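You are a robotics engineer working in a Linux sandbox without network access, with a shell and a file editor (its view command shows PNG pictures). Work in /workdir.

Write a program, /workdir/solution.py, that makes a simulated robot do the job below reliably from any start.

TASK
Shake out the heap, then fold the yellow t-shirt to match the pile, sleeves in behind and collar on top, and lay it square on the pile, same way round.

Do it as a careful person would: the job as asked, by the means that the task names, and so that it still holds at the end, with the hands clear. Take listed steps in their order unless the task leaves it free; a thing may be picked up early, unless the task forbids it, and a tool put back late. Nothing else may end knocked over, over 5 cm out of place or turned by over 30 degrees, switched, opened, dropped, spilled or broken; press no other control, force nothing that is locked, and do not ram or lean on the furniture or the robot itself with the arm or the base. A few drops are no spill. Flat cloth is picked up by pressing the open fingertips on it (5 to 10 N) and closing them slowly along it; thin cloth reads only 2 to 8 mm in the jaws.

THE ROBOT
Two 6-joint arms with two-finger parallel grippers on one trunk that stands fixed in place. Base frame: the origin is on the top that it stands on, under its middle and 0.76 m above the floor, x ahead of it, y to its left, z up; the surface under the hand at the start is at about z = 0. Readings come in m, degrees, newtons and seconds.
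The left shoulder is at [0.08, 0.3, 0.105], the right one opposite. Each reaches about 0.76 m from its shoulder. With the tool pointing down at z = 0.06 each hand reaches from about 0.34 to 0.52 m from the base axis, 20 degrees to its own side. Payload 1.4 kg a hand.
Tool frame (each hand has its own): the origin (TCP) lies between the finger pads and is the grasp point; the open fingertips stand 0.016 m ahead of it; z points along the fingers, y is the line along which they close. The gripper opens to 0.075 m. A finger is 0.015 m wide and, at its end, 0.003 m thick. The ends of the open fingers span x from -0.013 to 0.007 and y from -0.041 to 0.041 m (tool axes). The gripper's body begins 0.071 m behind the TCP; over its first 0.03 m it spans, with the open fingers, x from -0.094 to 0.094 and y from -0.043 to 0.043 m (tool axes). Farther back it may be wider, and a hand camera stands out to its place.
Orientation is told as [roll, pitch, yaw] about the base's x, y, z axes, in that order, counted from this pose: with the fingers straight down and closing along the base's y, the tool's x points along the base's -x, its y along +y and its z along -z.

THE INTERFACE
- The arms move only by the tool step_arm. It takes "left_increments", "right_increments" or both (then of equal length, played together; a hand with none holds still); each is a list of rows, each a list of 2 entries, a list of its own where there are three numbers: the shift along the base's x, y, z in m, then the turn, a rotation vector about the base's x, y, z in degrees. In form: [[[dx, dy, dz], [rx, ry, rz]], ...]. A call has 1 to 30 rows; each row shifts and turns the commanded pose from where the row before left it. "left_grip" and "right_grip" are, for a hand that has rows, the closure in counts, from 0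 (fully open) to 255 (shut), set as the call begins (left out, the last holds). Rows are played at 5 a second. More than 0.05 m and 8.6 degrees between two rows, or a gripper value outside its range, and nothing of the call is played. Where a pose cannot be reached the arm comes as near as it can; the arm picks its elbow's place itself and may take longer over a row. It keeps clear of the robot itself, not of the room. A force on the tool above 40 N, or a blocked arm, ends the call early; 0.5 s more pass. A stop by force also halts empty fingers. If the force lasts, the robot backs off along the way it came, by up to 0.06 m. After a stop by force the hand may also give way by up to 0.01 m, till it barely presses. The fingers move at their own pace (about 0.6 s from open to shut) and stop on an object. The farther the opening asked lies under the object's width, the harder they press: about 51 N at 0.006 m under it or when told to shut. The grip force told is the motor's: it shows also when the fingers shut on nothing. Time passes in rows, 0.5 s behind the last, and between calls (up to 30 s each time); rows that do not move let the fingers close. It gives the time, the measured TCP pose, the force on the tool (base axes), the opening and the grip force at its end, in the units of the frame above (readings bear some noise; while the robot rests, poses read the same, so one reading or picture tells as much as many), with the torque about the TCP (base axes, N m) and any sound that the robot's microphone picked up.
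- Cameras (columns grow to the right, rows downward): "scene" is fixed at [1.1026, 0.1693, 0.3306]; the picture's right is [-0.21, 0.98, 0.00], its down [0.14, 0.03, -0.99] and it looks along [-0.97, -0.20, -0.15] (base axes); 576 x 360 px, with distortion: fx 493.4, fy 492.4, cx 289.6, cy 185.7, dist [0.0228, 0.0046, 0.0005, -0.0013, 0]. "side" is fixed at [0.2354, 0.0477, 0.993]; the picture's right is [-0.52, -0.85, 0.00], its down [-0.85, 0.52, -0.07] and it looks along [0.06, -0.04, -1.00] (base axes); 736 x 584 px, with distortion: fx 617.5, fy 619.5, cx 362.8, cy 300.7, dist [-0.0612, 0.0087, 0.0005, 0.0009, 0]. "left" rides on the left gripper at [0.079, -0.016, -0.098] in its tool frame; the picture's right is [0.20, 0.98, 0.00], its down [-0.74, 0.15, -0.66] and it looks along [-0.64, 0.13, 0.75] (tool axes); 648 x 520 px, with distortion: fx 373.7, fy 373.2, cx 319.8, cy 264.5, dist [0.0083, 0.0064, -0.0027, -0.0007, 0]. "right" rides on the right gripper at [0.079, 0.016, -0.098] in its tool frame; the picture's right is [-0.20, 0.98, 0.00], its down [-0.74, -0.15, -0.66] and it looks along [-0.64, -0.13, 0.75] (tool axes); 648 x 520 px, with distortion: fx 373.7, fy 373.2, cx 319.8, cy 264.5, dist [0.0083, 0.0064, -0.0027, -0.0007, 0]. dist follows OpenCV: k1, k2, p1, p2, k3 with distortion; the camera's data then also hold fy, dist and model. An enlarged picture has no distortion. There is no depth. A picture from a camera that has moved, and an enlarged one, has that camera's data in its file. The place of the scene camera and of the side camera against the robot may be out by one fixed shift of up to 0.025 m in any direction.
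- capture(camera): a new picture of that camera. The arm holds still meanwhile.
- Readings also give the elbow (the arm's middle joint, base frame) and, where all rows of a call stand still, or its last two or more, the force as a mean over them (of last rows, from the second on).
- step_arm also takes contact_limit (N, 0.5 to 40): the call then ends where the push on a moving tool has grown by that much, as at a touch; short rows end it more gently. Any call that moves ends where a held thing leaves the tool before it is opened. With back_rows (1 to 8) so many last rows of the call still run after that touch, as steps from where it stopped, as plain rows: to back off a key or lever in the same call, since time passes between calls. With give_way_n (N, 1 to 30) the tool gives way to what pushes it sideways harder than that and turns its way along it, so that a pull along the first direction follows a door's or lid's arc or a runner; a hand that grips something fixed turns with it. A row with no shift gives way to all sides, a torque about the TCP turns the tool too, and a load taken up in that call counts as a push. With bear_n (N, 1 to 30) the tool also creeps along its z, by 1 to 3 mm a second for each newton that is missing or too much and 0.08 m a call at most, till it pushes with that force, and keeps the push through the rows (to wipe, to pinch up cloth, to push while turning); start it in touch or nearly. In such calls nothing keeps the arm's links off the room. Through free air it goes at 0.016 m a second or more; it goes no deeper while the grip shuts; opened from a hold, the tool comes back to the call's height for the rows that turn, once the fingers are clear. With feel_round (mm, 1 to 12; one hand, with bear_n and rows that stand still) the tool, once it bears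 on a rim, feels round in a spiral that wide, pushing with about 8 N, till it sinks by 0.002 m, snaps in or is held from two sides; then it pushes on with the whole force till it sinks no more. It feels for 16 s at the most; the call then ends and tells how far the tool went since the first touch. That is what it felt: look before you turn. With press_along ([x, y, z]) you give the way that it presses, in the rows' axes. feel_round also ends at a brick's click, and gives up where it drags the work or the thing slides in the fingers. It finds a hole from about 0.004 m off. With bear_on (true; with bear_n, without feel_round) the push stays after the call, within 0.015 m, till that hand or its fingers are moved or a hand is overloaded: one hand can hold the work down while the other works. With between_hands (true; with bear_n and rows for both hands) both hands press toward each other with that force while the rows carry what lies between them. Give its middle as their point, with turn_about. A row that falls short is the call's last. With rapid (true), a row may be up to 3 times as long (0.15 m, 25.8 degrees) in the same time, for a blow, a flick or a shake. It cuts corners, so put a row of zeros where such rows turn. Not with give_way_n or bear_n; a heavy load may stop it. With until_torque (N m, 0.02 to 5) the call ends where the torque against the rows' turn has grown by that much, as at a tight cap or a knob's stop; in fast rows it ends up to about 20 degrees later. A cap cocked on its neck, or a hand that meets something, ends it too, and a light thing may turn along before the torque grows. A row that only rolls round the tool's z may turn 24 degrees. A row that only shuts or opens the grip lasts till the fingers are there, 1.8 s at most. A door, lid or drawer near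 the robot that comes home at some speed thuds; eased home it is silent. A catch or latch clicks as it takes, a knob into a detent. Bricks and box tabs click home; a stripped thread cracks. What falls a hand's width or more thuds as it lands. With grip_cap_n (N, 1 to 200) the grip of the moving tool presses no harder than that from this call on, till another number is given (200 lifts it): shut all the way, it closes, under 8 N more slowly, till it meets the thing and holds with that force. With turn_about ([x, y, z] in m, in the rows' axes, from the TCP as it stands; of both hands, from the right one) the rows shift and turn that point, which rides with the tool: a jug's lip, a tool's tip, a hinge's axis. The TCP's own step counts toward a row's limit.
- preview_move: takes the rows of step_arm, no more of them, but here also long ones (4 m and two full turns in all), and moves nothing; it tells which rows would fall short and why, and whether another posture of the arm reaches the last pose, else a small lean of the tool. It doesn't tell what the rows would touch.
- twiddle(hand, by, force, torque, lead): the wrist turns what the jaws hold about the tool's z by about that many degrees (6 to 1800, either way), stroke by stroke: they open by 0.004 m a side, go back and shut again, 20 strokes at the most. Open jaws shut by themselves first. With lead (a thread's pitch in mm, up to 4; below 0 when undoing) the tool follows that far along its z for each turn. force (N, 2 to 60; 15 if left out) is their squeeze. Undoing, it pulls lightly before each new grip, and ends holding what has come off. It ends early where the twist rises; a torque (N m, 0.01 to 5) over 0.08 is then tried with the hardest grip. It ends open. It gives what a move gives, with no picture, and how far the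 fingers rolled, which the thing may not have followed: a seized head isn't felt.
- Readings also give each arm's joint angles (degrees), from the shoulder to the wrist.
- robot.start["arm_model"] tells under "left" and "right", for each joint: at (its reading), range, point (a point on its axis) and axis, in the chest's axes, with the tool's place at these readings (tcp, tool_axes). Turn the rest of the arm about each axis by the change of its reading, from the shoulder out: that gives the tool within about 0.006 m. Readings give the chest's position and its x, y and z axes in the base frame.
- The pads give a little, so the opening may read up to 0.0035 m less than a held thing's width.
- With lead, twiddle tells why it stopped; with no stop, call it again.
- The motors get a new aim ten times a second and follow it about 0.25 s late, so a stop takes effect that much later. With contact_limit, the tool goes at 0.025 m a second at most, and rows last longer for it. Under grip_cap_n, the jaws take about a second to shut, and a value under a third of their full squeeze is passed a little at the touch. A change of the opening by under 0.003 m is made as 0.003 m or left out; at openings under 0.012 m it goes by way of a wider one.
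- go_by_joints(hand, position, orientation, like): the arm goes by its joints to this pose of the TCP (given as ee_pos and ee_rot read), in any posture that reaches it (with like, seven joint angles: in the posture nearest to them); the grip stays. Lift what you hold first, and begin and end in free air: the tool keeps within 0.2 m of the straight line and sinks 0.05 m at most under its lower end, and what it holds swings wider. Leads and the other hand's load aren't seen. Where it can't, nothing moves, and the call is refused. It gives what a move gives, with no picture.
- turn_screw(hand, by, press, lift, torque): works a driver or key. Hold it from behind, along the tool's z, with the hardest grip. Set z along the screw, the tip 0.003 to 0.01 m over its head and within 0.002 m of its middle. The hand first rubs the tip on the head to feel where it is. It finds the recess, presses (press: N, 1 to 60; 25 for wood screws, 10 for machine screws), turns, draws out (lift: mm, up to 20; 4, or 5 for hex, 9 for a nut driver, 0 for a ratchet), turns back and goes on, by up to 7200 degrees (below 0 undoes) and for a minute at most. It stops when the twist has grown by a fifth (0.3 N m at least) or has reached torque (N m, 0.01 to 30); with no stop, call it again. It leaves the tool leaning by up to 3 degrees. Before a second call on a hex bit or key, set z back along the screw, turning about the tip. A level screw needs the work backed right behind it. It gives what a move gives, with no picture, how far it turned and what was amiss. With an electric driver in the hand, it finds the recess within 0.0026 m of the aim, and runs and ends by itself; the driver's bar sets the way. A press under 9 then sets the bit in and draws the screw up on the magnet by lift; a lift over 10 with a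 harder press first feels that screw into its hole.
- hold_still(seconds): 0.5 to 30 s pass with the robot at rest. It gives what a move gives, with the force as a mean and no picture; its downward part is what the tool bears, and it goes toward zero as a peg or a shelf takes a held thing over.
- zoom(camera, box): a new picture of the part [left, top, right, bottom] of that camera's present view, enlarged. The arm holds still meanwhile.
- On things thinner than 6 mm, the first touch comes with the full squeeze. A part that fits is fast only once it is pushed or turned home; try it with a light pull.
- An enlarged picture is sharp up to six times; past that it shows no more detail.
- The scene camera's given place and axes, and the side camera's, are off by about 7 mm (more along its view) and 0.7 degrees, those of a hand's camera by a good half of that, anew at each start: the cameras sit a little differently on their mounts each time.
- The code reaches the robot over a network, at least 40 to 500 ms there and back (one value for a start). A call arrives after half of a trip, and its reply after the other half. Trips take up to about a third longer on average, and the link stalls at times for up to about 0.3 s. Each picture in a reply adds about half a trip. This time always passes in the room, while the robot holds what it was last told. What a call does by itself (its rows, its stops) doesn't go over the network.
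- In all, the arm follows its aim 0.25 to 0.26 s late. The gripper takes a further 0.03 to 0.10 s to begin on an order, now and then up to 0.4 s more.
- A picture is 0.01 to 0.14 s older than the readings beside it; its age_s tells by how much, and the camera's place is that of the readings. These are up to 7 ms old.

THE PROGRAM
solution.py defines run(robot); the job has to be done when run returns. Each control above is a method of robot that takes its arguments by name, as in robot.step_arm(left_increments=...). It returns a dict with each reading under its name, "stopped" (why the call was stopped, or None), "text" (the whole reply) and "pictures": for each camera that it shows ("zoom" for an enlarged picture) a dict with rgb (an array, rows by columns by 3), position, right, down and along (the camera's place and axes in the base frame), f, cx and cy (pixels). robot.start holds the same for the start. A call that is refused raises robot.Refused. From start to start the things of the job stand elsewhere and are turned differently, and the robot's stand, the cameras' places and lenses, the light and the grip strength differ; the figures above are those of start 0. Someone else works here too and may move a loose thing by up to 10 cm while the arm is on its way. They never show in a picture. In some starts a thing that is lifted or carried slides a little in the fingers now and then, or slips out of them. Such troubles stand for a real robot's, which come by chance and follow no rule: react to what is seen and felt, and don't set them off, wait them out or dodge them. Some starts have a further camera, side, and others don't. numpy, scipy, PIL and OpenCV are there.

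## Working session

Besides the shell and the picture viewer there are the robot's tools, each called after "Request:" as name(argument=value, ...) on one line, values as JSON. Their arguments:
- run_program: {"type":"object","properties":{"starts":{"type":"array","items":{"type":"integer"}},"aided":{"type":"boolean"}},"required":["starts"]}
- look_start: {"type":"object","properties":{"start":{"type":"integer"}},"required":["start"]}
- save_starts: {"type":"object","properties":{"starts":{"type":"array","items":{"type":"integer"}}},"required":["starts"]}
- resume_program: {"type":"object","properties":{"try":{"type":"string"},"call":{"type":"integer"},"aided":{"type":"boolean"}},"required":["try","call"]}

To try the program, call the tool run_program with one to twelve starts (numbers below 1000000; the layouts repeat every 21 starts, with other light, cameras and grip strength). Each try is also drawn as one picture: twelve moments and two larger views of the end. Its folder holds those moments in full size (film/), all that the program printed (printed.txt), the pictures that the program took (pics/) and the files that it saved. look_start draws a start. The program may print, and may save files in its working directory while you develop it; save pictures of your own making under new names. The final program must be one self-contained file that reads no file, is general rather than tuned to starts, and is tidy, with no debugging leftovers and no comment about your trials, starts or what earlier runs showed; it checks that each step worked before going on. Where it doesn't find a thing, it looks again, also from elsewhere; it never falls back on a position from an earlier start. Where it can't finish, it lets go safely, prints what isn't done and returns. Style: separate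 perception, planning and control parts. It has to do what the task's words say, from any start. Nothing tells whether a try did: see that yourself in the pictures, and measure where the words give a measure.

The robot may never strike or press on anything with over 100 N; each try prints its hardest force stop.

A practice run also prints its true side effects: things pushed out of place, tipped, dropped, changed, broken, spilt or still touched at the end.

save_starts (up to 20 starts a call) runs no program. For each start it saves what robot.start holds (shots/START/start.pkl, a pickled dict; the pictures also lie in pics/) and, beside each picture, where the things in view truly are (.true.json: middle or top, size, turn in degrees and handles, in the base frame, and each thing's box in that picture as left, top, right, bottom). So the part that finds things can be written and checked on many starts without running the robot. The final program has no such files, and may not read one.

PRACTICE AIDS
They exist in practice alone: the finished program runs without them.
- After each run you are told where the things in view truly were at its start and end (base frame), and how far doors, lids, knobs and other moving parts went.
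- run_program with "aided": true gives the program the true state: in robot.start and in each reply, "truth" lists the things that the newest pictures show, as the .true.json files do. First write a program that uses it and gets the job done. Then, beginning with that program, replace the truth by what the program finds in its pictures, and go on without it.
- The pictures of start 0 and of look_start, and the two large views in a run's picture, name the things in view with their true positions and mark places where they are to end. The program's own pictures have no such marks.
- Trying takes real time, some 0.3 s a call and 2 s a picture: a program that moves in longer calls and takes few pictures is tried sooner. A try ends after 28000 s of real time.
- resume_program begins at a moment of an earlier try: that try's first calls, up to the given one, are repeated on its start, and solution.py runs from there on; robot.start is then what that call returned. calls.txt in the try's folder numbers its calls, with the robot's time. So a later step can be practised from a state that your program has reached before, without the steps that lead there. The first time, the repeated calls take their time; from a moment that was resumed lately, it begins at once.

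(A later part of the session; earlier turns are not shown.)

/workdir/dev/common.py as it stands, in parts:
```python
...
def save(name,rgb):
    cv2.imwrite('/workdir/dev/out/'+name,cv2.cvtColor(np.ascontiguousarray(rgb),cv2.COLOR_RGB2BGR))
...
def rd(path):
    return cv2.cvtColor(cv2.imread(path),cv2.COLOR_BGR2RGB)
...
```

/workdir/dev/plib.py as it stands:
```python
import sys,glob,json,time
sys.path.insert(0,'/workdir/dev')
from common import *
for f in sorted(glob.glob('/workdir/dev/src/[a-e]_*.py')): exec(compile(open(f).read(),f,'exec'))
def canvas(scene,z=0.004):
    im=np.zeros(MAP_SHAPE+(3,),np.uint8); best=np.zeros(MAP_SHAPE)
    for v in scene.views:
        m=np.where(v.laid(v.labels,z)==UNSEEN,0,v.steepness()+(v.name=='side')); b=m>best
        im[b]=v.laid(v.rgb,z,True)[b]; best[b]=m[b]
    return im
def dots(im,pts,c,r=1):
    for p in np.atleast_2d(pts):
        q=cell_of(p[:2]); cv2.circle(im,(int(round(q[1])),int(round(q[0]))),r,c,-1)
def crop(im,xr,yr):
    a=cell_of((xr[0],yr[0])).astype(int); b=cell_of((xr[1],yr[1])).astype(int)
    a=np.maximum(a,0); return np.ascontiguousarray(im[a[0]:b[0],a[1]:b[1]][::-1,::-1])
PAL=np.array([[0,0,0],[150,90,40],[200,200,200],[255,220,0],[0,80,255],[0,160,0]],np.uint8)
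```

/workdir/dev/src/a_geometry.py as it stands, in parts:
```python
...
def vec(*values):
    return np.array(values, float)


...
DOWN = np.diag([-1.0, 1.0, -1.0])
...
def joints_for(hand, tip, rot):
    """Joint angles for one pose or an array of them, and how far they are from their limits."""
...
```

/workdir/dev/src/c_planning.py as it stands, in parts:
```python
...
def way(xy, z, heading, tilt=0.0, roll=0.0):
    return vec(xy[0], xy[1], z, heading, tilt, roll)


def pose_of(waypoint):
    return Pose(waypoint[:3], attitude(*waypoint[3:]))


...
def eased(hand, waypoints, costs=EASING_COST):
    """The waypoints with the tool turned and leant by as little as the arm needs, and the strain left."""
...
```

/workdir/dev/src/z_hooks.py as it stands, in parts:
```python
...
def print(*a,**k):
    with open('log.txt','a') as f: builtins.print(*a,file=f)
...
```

```bash
cd /workdir/runs; cut -c1-250 008_start2/log.txt | head -60; echo ....; cut -c1-330 008_start0/log.txt | head -24
```

```text
variant {'SHOULDER_RUN': 0.1, 'HALF_FOLD': 'hem2', 'MAX_T': 200} /workdir/runs/008_start2
[1] park    t=2.3 w=2 |l8 [0.355,0.295,0.338] [-8,56,130] F[0,-4,-3] g0.0 |r8 [0.355,-0.295,0.339] [8,56,-130] F[0,4,-2] g0.0  
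[2] pic side
[3] pic left
[4] pic right
    LOOK 4 views 1 area 0.0291 centre [0.224, 0.065] shift [0.0, 0.0] TRUTH c [0.205, 0.066, 0.033] top 0.116 open 0.19 neck [0.284, 0.045, 0.003]
    find_collar [([0.296,-0.008],140.6),1.568,0.0454]
    roomiest ([0.32,-0.285],96.0)
    plan_draw ([0],({'right': [0.274,-0.018,0.0,148.715,0.0,0.0]},'->',{'right': [0.32,-0.285,0.015,96.0,0.0,0.0]}))
[5] hover   t=7.5 w=14 |r16 [0.273,-0.019,0.052] [0,0,148] F[3,7,1] g0.0401  
[6] pic right
    offset_seen [[-0.022,0.004],0.0017]
[7] pinch   t=8.6 w=23 |r1 [0.252,-0.013,0.013] [0,0,149] F[0,-4,0] g0.0401  
[8] pinch   t=10.0 w=36 |r4 [0.253,-0.011,0.005] [-1,0,149] F[0,0,3] g0.0401  
[9] pinch   t=12.5 w=70 |r3 [0.257,-0.007,0.004] [-2,1,149] F[0,0,7] g0.0044  
[10] pinch   t=13.3 w=86 |r1 [0.252,-0.015,0.015] [1,1,149] F[1,3,-2] g0.0044  
[11] carry   t=16.3 w=143 |r30 [0.272,0.117,0.41] [-70,-2,113] F[0,2,1] g0.0041 ## ["right hand out of reach, approached as far as the arm can: row 11 (row 11: the arm can't take that pose from this posture; short by 0.048 m and 20.0 degrees)"] 
[12] carry   t=17.2 w=155 |r1 [0.272,0.1,0.38] [-70,-1,113] F[-1,6,4] g0.0041  
[13] release t=21.3 w=196 |r16 [0.272,0.097,0.473] [4,-83,91] F[2,4,6] g0.0258  
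[14] park    t=25.2 w=203 |r16 [0.356,-0.294,0.34] [8,56,-130] F[-2,1,-4] g0.0  
[15] pic side
    LOOK 15 views 1 area 0.0276 centre [0.268, 0.123] shift [-0.008, 0.002] TRUTH c [0.265, 0.114, 0.033] top 0.11 open 0.18 neck [0.225, 0.091, 0.009]
    find_collar [([0.191,0.037],72.0),1.4543,0.0109]
    roomiest ([0.32,-0.285],96.0)
    plan_draw ([0],({'right': [0.175,0.055,0.0,74.132,0.0,0.0]},'->',{'right': [0.32,-0.285,0.015,96.0,0.0,0.0]}))
[16] hover   t=30.1 w=212 |r18 [0.175,0.053,0.053] [0,0,74] F[1,3,2] g0.0401  
[17] pic right
    offset_seen [[-0.004,0.006],0.0009]
[18] pinch   t=31.4 w=221 |r1 [0.172,0.061,0.013] [0,0,74] F[0,2,3] g0.0401  
[19] pinch   t=32.9 w=259 |r4 [0.172,0.061,0.005] [0,0,74] F[1,1,2] g0.0401  
[20] pinch   t=35.5 w=353 |r3 [0.172,0.061,0.003] [0,0,74] F[1,3,7] g0.0044  
[21] pinch   t=36.3 w=366 |r1 [0.171,0.059,0.016] [0,0,74] F[-1,-4,-2] g0.0044  
[22] carry   t=39.5 w=410 |r27 [0.269,0.171,0.52] [172,-87,-78] F[0,0,0] g0.0044 ## ['right hand out of reach, approached as far as the arm can: row 12 (row 12: the arm is stretched; short by 0.02 m and 3.0 degrees)'] 
[23] release t=42.3 w=448 |r9 [0.265,0.166,0.583] [-177,-77,-105] F[-1,-1,0] g0.0262 ## ['right hand out of reach, approached as far as the arm can: row 9 (row 9: the arm is stretched; short by 0.035 m and 5.0 degrees)'] 
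[24] park    t=45.8 w=456 |r14 [0.358,-0.292,0.335] [7,56,-131] F[0,0,1] g0.0  
[25] pic side
    LOOK 25 views 1 area 0.0353 centre [0.261, 0.222] shift [-0.01, 0.004] TRUTH c [0.251, 0.186, 0.045] top 0.108 open 0.2 neck [0.178, 0.119, 0.031]
    find_collar [([0.184,0.29],-10.8),1.7653,0.0377]
    roomiest ([0.32,-0.285],93.0)
    plan_draw ([1],({'right': [0.192,0.157,0.0,1.356,2.0,0.0]},'->',{'right': [0.32,-0.285,0.015,93.0,0.0,0.0]}))
[26] hover   t=49.0 w=466 |r10 [0.192,0.158,0.052] [0,-8,1] F[4,11,2] g0.0401  
[27] pic right
    offset_seen [[-0.008,-0.004],0.0018]
[28] pinch   t=50.1 w=487 |r1 [0.18,0.155,0.016] [0,-2,2] F[2,8,3] g0.0401  
[29] pinch   t=51.6 w=509 |r4 [0.181,0.154,0.01] [0,-2,2] F[0,4,6] g0.0398  
[30] pinch   t=53.8 w=559 |r3 [0.181,0.158,0.008] [2,-2,2] F[0,1,6] g0.0071  
[31] pinch   t=54.7 w=575 |r1 [0.18,0.153,0.017] [0,-2,2] F[0,0,0] g0.0071  
[32] carry   t=57.9 w=633 |r27 [0.297,0.175,0.528] [180,-84,-90] F[-1,0,1] g0.0065 ## ['right hand out of reach, approached as far as the arm can: row 12 (row 12: the arm is stretched; short by 0.013 m and 3.0 degrees)'] 
[33] release t=60.1 w=682 |r7 [0.295,0.173,0.562] [174,-78,-90] F[1,1,1] g0.0255 ## ['right hand out of reach, approached as far as the arm can: row 6 (row 6: the arm is stretched; short by 0.017 m and 4.0 degrees)'] 
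[34] park    t=63.7 w=703 |r15 [0.356,-0.298,0.34] [7,55,-131] F[3,-2,4] g0.0  
[35] pic side
    LOOK 35 views 1 area 0.0351 centre [0.305, 0.261] shift [-0.013, 0.002] TRUTH c [0.265, 0.241, 0.062] top 0.132 open 0.22 neck [0.219, 0.174, 0.062]
    find_collar [([0.41,0.232],150.0),0.7844,0.028]
    roomiest ([0.32,-0.285],93.0)
    plan_draw ([1],({'right': [0.193,0.213,0.0,-36.616,-14.0,0.0]},'->',{'right': [0.32,-0.285,0.015,93.0,0.0,0.0]}))
[36] hover   t=67.4 w=735 |r11 [0.192,0.215,0.053] [0,21,-37] F[-4,-8,-1] g0.0401  
[37] pic right
    offset_seen [[-0.026,-0.018],0.0018]
[38] pinch   t=68.7 w=786 |r2 [0.169,0.197,0.017] [1,16,-36] F[0,-2,1] g0.0401  
[39] pinch   t=70.2 w=849 |r4 [0.168,0.198,0.014] [1,16,-36] F[0,0,4] g0.0398  
....
variant {'SHOULDER_RUN': 0.1, 'HALF_FOLD': 'hem2', 'MAX_T': 200, 'FOLD_OPENING': 0.026, 'FOLD_INSET': 0.012} /workdir/runs/008_start0
[1] park    t=2.4 w=3 |l8 [0.357,0.297,0.34] [-9,56,130] F[0,-3,-2] g0.0 |r8 [0.355,-0.296,0.339] [7,56,-131] F[2,-1,2] g0.0  
[2] pic side
[3] pic left
[4] pic right
    LOOK 4 views 1 area 0.0250 centre [0.309, 0.017] shift [0.0, 0.0] TRUTH c [0.313, 0.003, 0.033] top 0.116 open 0.19 neck [0.245, -0.041, 0.003]
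    find_collar [([0.392,-0.015],142.0),1.3589,0.0339]
    roomiest ([0.32,-0.195],99.0)
    plan_draw ([0],({'right': [0.217,0.027,0.0,19.299,0.0,0.0]},'->',{'right': [0.32,-0.195,0.015,99.0,0.0,0.0]}))
[5] hover   t=8.9 w=19 |r14 [0.216,0.028,0.053] [0,0,19] F[-3,-1,0] g0.04  
[6] pic right
    offset_seen [[0.004,0.0],0.0011]
[7] pinch   t=10.7 w=37 |r1 [0.221,0.026,0.013] [0,0,19] F[2,5,1] g0.04  
[8] pinch   t=12.5 w=57 |r4 [0.221,0.026,0.006] [0,0,19] F[1,0,4] g0.04  
[9] pinch   t=15.2 w=108 |r3 [0.22,0.027,0.005] [1,0,19] F[0,0,8] g0.0044  
[10] pinch   t=16.4 w=128 |r1 [0.221,0.026,0.02] [0,0,19] F[-1,-2,-1] g0.0044  
[11] carry   t=20.1 w=181 |r28 [0.25,0.25,0.519] [169,-80,-82] F[-2,-1,-1] g0.0042 ## ['right hand out of reach, approached as far as the arm can: row 13 (row 13: the arm is stretched; short by 0.02 m and 2.0 degrees)'] 
[12] release t=22.2 w=258 |r6 [0.249,0.253,0.517] [169,-80,-82] F[-1,-4,-4] g0.026 ## ['right hand out of reach, approached as far as the arm can: row 4 (row 4: the arm is stretched; short by 0.017 m and 6.0 degrees)'] 
[13] park    t=26.2 w=302 |r14 [0.353,-0.3,0.347] [8,55,-130] F[1,-4,4] g0.0  
[14] pic side
    LOOK 14 views 1 area 0.0074 centre [0.338, 0.314] shift [0.002, 0.0] TRUTH c [0.351, 0.433, -0.746] top -0.703 open 0.47 neck [0.209, 0.413, -0.758]
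    find_collar [([0.376,0.313],179.9),1.3643,0.0]
    roomiest ([0.32,-0.195],99.0)
    plan_draw ([0],None)
```

```bash
cd /workdir/dev; cat > maps.py <<'E'
import sys,glob,os
from common import *
run=sys.argv[1]; starts=sys.argv[2].split(',') if len(sys.argv)>2 and sys.argv[2]!='all' else sorted([d.split('start')[1] for d in glob.glob(f'../runs/{run}_start*')],key=int)
sel=eval(sys.argv[3]) if len(sys.argv)>3 else slice(None); W=int(sys.argv[4]) if len(sys.argv)>4 else 200
x0,x1,y0,y1=eval(sys.argv[5]) if len(sys.argv)>5 else (0.04,0.72,-0.45,0.42)
rows=[]
for s in starts:
    ims=[]
    for f in sorted(glob.glob(f'../runs/{run}_start{s}/map_*.png'))[sel]:
        im=rd(f)[int((x0+0.1)/0.002):int((x1+0.1)/0.002),int((y0+0.7)/0.002):int((y1+0.7)/0.002)][::-1,::-1]
        im=cv2.resize(im,(W,int(W*im.shape[0]/im.shape[1])),interpolation=cv2.INTER_AREA); cv2.putText(im,f'{s}:{int(f[-7:-4])}',(2,12),0,0.45,(255,0,0),1); ims.append(im)
    if ims: rows.append(ims)
n=max(map(len,rows)); z=np.zeros_like(rows[0][0]); per=max(1,1600//(n*W))
rows=[np.hstack(r+[z]*(n-len(r))) for r in rows]; rows+=[np.zeros_like(rows[0])]*(-len(rows)%per)
out=np.vstack([np.hstack(rows[i:i+per]) for i in range(0,len(rows),per)]); save('m.png',out); print(out.shape)
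E
python3 maps.py 008 all "slice(0,5)" 160
```

```text
(744, 1600, 3)
```

View /workdir/dev/out/m.png

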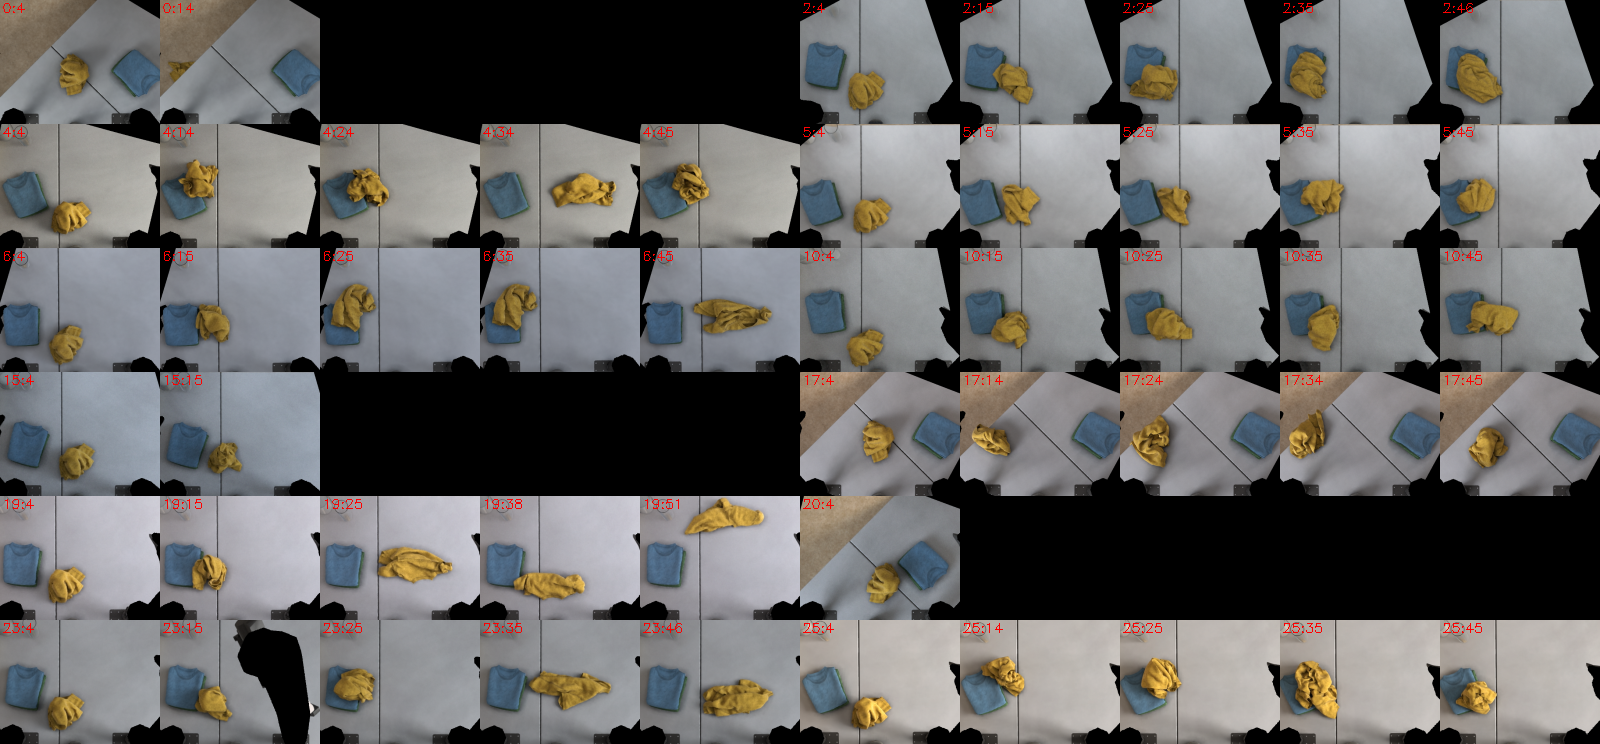

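```bash
cd /workdir/runs; sed -n '14,40p' 008_start15/log.txt | grep -v -e pinch -e pic | cut -c1-330; echo ...; sed -n '16,22p' 008_start23/log.txt | cut -c1-330; echo ...; grep -B3 -A1 STOPPED 008_start25/log.txt | cut -c1-330; echo; grep -h -o "row [0-9]*: [a-z' ]*" 008_*/log.txt | cut -d: -f2 | sort | uniq -c; grep -h -e 'hover.*##' -e 'park.*##' 008_*/log.txt | cut -c1-300; grep -h offset_seen 008_*/log.txt | tr -d '\n' | sed 's/    offset_seen//g'
```

```text
[11] carry   t=15.5 w=139 |r30 [0.264,0.076,0.372] [-48,-14,121] F[-1,-2,-4] g0.0031 ## ['right hand out of reach, approached as far as the arm can: row 9 (row 9: joint 4 at its end (1 is at the shoulder); short by 0.023 m and 12.0 degrees)'] 
[12] release t=17.3 w=169 |r14 [0.263,0.076,0.375] [-43,-26,121] F[0,4,3] g0.026 ## ['right hand out of reach, approached as far as the arm can: row 5 (row 5: joint 4 at its end (1 is at the shoulder); short by 0.003 m and 4.0 degrees)'] 
[13] park    t=18.9 w=182 |r18 [0.342,-0.081,0.338] [26,-32,10] F[4,2,7] g0.0 ## ['right hand out of reach, approached as far as the arm can: row 5 (row 5: joint 4 at its end (1 is at the shoulder); short by 0.006 m and 4.0 degrees)'] 
[14] park    t=20.9 w=189 |r7 [0.351,-0.294,0.34] [7,56,-131] F[2,-3,4] g0.0  
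    LOOK 15 views 1 area 0.0199 centre [0.244, 0.068] shift [-0.006, 0.005] TRUTH c [0.251, 0.082, 0.041] top 0.125 open 0.15 neck [0.259, 0.021, 0.026]
    find_collar [([0.18,0.034],-4.2),0.7764,0.0132]
    roomiest ([0.32,-0.305],87.0)
    plan_draw ([0],({'right': [0.201,-0.009,0.0,73.864,0.0,0.0]},'->',{'right': [0.32,-0.305,0.015,87.0,0.0,0.0]}))
[16] hover   t=25.6 w=213 |r18 [0.201,-0.008,0.051] [1,0,73] F[0,2,2] g0.04  
    offset_seen [[-0.006,0.022],0.0006]
[22] carry   t=34.5 w=404 |r28 [0.348,0.156,0.531] [178,-82,-91] F[-2,0,-1] g0.0036 ## ['right hand out of reach, approached as far as the arm can: row 13 (row 13: the arm is stretched; short by 0.007 m and 1.0 degrees)'] 
[23] release t=36.8 w=434 |r8 [0.342,0.155,0.56] [162,-78,-92] F[-1,-2,-5] g0.0255 ## ['right hand out of reach, approached as far as the arm can: row 7 (row 7: the arm is stretched; short by 0.022 m and 0.0 degrees)'] 
[24] park    t=40.2 w=477 |r14 [0.353,-0.297,0.344] [8,54,-130] F[3,0,0] g0.0052  
[25] park    t=41.0 w=484 |r1 [0.354,-0.296,0.339] [6,56,-132] F[1,0,1] g0.0052  
Not done: the yellow t-shirt is not to be seen
...
[10] pinch   t=13.4 w=102 |r1 [0.255,-0.017,0.02] [1,0,149] F[0,0,-2] g0.0043  
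[11] carry   t=16.3 w=150 |r30 [0.27,0.116,0.408] [-70,-1,112] F[1,1,2] g0.0039 ## ["right hand out of reach, approached as far as the arm can: row 10 (row 10: the arm can't take that pose from this posture; short by 0.052 m and 20.0 degrees)"] 
[12] release t=18.1 w=216 |r17 [0.268,0.118,0.407] [-69,-4,114] F[0,2,2] g0.0259 ## ["right hand out of reach, approached as far as the arm can: row 4 (row 4: the arm can't take that pose from this posture; short by 0.003 m and 4.0 degrees)"] 
[13] park    t=19.6 w=259 |r18 [0.395,-0.032,0.342] [-24,-43,52] F[-1,-2,-2] g0.0 ## ['right hand out of reach, approached as far as the arm can: row 4 (row 4: joint 4 at its end (1 is at the shoulder); short by 0.013 m and 6.0 degrees)'] 
[14] park    t=20.5 w=264 |r15 [0.397,-0.052,0.34] [-12,-44,37] F[-2,-2,-3] g0.0 ## ['right hand out of reach, approached as far as the arm can: row 1 (row 1: joint 4 at its end (1 is at the shoulder); short by 0.019 m and 11.0 degrees)'] 
[15] pic side
    LOOK 15 views 1 area 0.0226 centre [0.26, 0.128] shift [-0.005, -0.001] TRUTH c [0.263, 0.122, 0.037] top 0.099 open 0.16 neck [0.231, 0.09, 0.008]
...
[15] hover   t=26.8 w=213 |r18 [0.323,0.11,0.053] [0,-14,55] F[-2,-3,0] g0.04  
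[16] pic right
    offset_seen [[0.004,0.012],0.0011]
[17] pinch   t=28.2 w=234 |r1 [0.333,0.124,0.016] [0,-10,55] F[5,7,1] g0.04 ## ['stopped in row 1 (right hand): the force on the tool passed its limit at 40 N (the readings are from after the stop); the commanded pose is now the measured one'] STOPPED stopped in row 1 (right hand): the force on the tool passed its limit at 40 N 
[18] pinch   t=29.1 w=263 |r1 [0.327,0.121,0.012] [0,-8,56] F[4,6,2] g0.04  

     20  joint 
      7  the arm can't take that pose from this posture
     41  the arm is stretched
[13] park    t=19.3 w=229 |r18 [0.406,-0.1,0.336] [12,-40,5] F[2,2,4] g0.0 ## ['right hand out of reach, approached as far as the arm can: row 6 (row 6: joint 4 at its end (1 is at the shoulder); short by 0.023 m and 14.0 degrees)'] 
[13] park    t=18.9 w=182 |r18 [0.342,-0.081,0.338] [26,-32,10] F[4,2,7] g0.0 ## ['right hand out of reach, approached as far as the arm can: row 5 (row 5: joint 4 at its end (1 is at the shoulder); short by 0.006 m and 4.0 degrees)'] 
[13] park    t=19.6 w=259 |r18 [0.395,-0.032,0.342] [-24,-43,52] F[-1,-2,-2] g0.0 ## ['right hand out of reach, approached as far as the arm can: row 4 (row 4: joint 4 at its end (1 is at the shoulder); short by 0.013 m and 6.0 degrees)'] 
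[14] park    t=20.5 w=264 |r15 [0.397,-0.052,0.34] [-12,-44,37] F[-2,-2,-3] g0.0 ## ['right hand out of reach, approached as far as the arm can: row 1 (row 1: joint 4 at its end (1 is at the shoulder); short by 0.019 m and 11.0 degrees)'] 
 [[0.004,0.0],0.0011] [[-0.006,-0.002],0.0009] [[-0.004,0.004],0.0011] [[-0.012,0.002],0.0007] [[0.014,-0.006],0.001] [[-0.014,0.012],0.0013] [[-0.006,0.022],0.0006] [[0.0,0.008],0.0012] [[0.0,0.012],0.0017] [[-0.002,0.014],0.0023] [[-0.01,-0.008],0.0013] [[-0.006,-0.02],0.0015] [[-0.008,-0.01],0.0025] [[0.006,-0.004],0.0026] [[0.002,-0.012],0.0021] [[0.004,0.0],0.0009] [[-0.002,-0.008],0.0018] [[-0.022,0.004],0.0017] [[-0.004,0.006],0.0009] [[-0.008,-0.004],0.0018] [[-0.026,-0.018],0.0018] [[-0.008,0.006],0.0013] [[-0.012,-0.002],0.0014] [[-0.008,0.0],0.0012] [[0.006,-0.016],0.0012] [[-0.004,0.002],0.0012] [[-0.022,0.016],0.0011] [[0.004,0.012],0.0011] [[-0.002,0.014],0.0017] [[-0.002,-0.004],0.0006] [[-0.02,0.02],0.001] [[0.008,-0.03],0.0038] [[0.006,-0.012],0.0017] [[-0.002,0.014],0.0011] [[0.002,0.012],0.0012] [[0.0,0.006],0.0016] [[-0.002,0.008],0.0015] [[0.002,0.012],0.0011] [[0.0,0.004],0.0012] [[0.012,-0.008],0.0012] [[0.02,-0.016],0.0021] [[-0.006,-0.026],0.0021]
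```

```bash
cd /workdir/runs; sed -n '9,12p' 008_start2/calls.txt | cut -c1-400; cd ../dev; python3 -c "
from plib import *
np.set_printoptions(precision=3,suppress=True,linewidth=150)
for tip in ((0.25,0.255,0.54),(0.272,0.172,0.54),(0.3,0.1,0.54),(0.3,0.17,0.5),(0.3,0.25,0.48),(0.3,0.25,0.45)):
    for h in (96,65):
        w,s=eased('right',[way(tip,tip[2],h)]); print(tip,h,w[0][3:],round(s,1),joints_for('right',*pose_of(w[0])))
print(joints_for('right',vec(0.25,0.25,0.519),Rotation.from_euler('xyz',[169,-80,-82],degrees=True).as_matrix()@DOWN))
print(joints_for('right',vec(0.272,0.117,0.41),Rotation.from_euler('xyz',[-70,-2,113],degrees=True).as_matrix()@DOWN))
"
```

```text
9 12.5 s step_arm
10 13.3 s step_arm
11 16.3 s step_arm
12 17.2 s step_arm
(0.25, 0.255, 0.54) 96 [ 96. 102. -12.] 23.1 (array([65.087, 36.7  , 13.75 , 27.185, 18.249,  6.458]), array(-19.055))
(0.25, 0.255, 0.54) 65 [ 65. 102.   0.] 21.5 (array([73.938, 36.235, 13.75 , 27.872, -8.741, -1.873]), array(-17.548))
(0.272, 0.172, 0.54) 96 [ 96. 102.   0.] 0.0 (array([51.026, 19.559, 42.682, 11.035, 43.736, 11.735]), array(14.682))
(0.272, 0.172, 0.54) 65 [65. 96.  0.] 0.0 (array([66.267, 18.141, 33.841, 32.016, -1.26 , -0.132]), array(5.841))
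(0.3, 0.1, 0.54) 96 [96. 96.  0.] 0.0 (array([39.709, 17.717, 36.639, 24.92 , 55.823,  8.905]), array(8.639))
(0.3, 0.1, 0.54) 65 [65. 96.  0.] 0.0 (array([55.123,  3.93 , 52.471, 27.509,  9.822,  1.043]), array(24.471))
(0.3, 0.17, 0.5) 96 [96. 96.  0.] 0.0 (array([47.735, 21.681, 42.735, 16.612, 47.914,  6.683]), array(14.735))
(0.3, 0.17, 0.5) 65 [65. 90.  0.] 0.0 (array([61.868, 17.492, 39.337, 33.17 ,  3.132, -0.   ]), array(11.337))
(0.3, 0.25, 0.48) 96 [ 96. 102.   0.] 0.0 (array([54.525, 32.813, 38.538,  2.81 , 40.378, 10.414]), array(10.538))
(0.3, 0.25, 0.48) 65 [65. 96.  0.] 0.0 (array([67.063, 27.495, 38.391, 18.11 , -2.052, -0.216]), array(10.391))
(0.3, 0.25, 0.45) 96 [96. 96.  0.] 0.0 (array([54.631, 32.171, 39.754, 10.102, 41.093,  5.259]), array(11.754))
(0.3, 0.25, 0.45) 65 [65. 90.  0.] 0.0 (array([67.047, 27.737, 38.854, 23.409, -2.047,  0.   ]), array(10.854))
(array([63.526, 35.184, 18.34 , 25.809, 22.947,  6.127]), array(-9.66))
(array([ 84.205,  33.076,  21.28 ,  72.075, -54.86 , -56.757]), array(-6.72))
```

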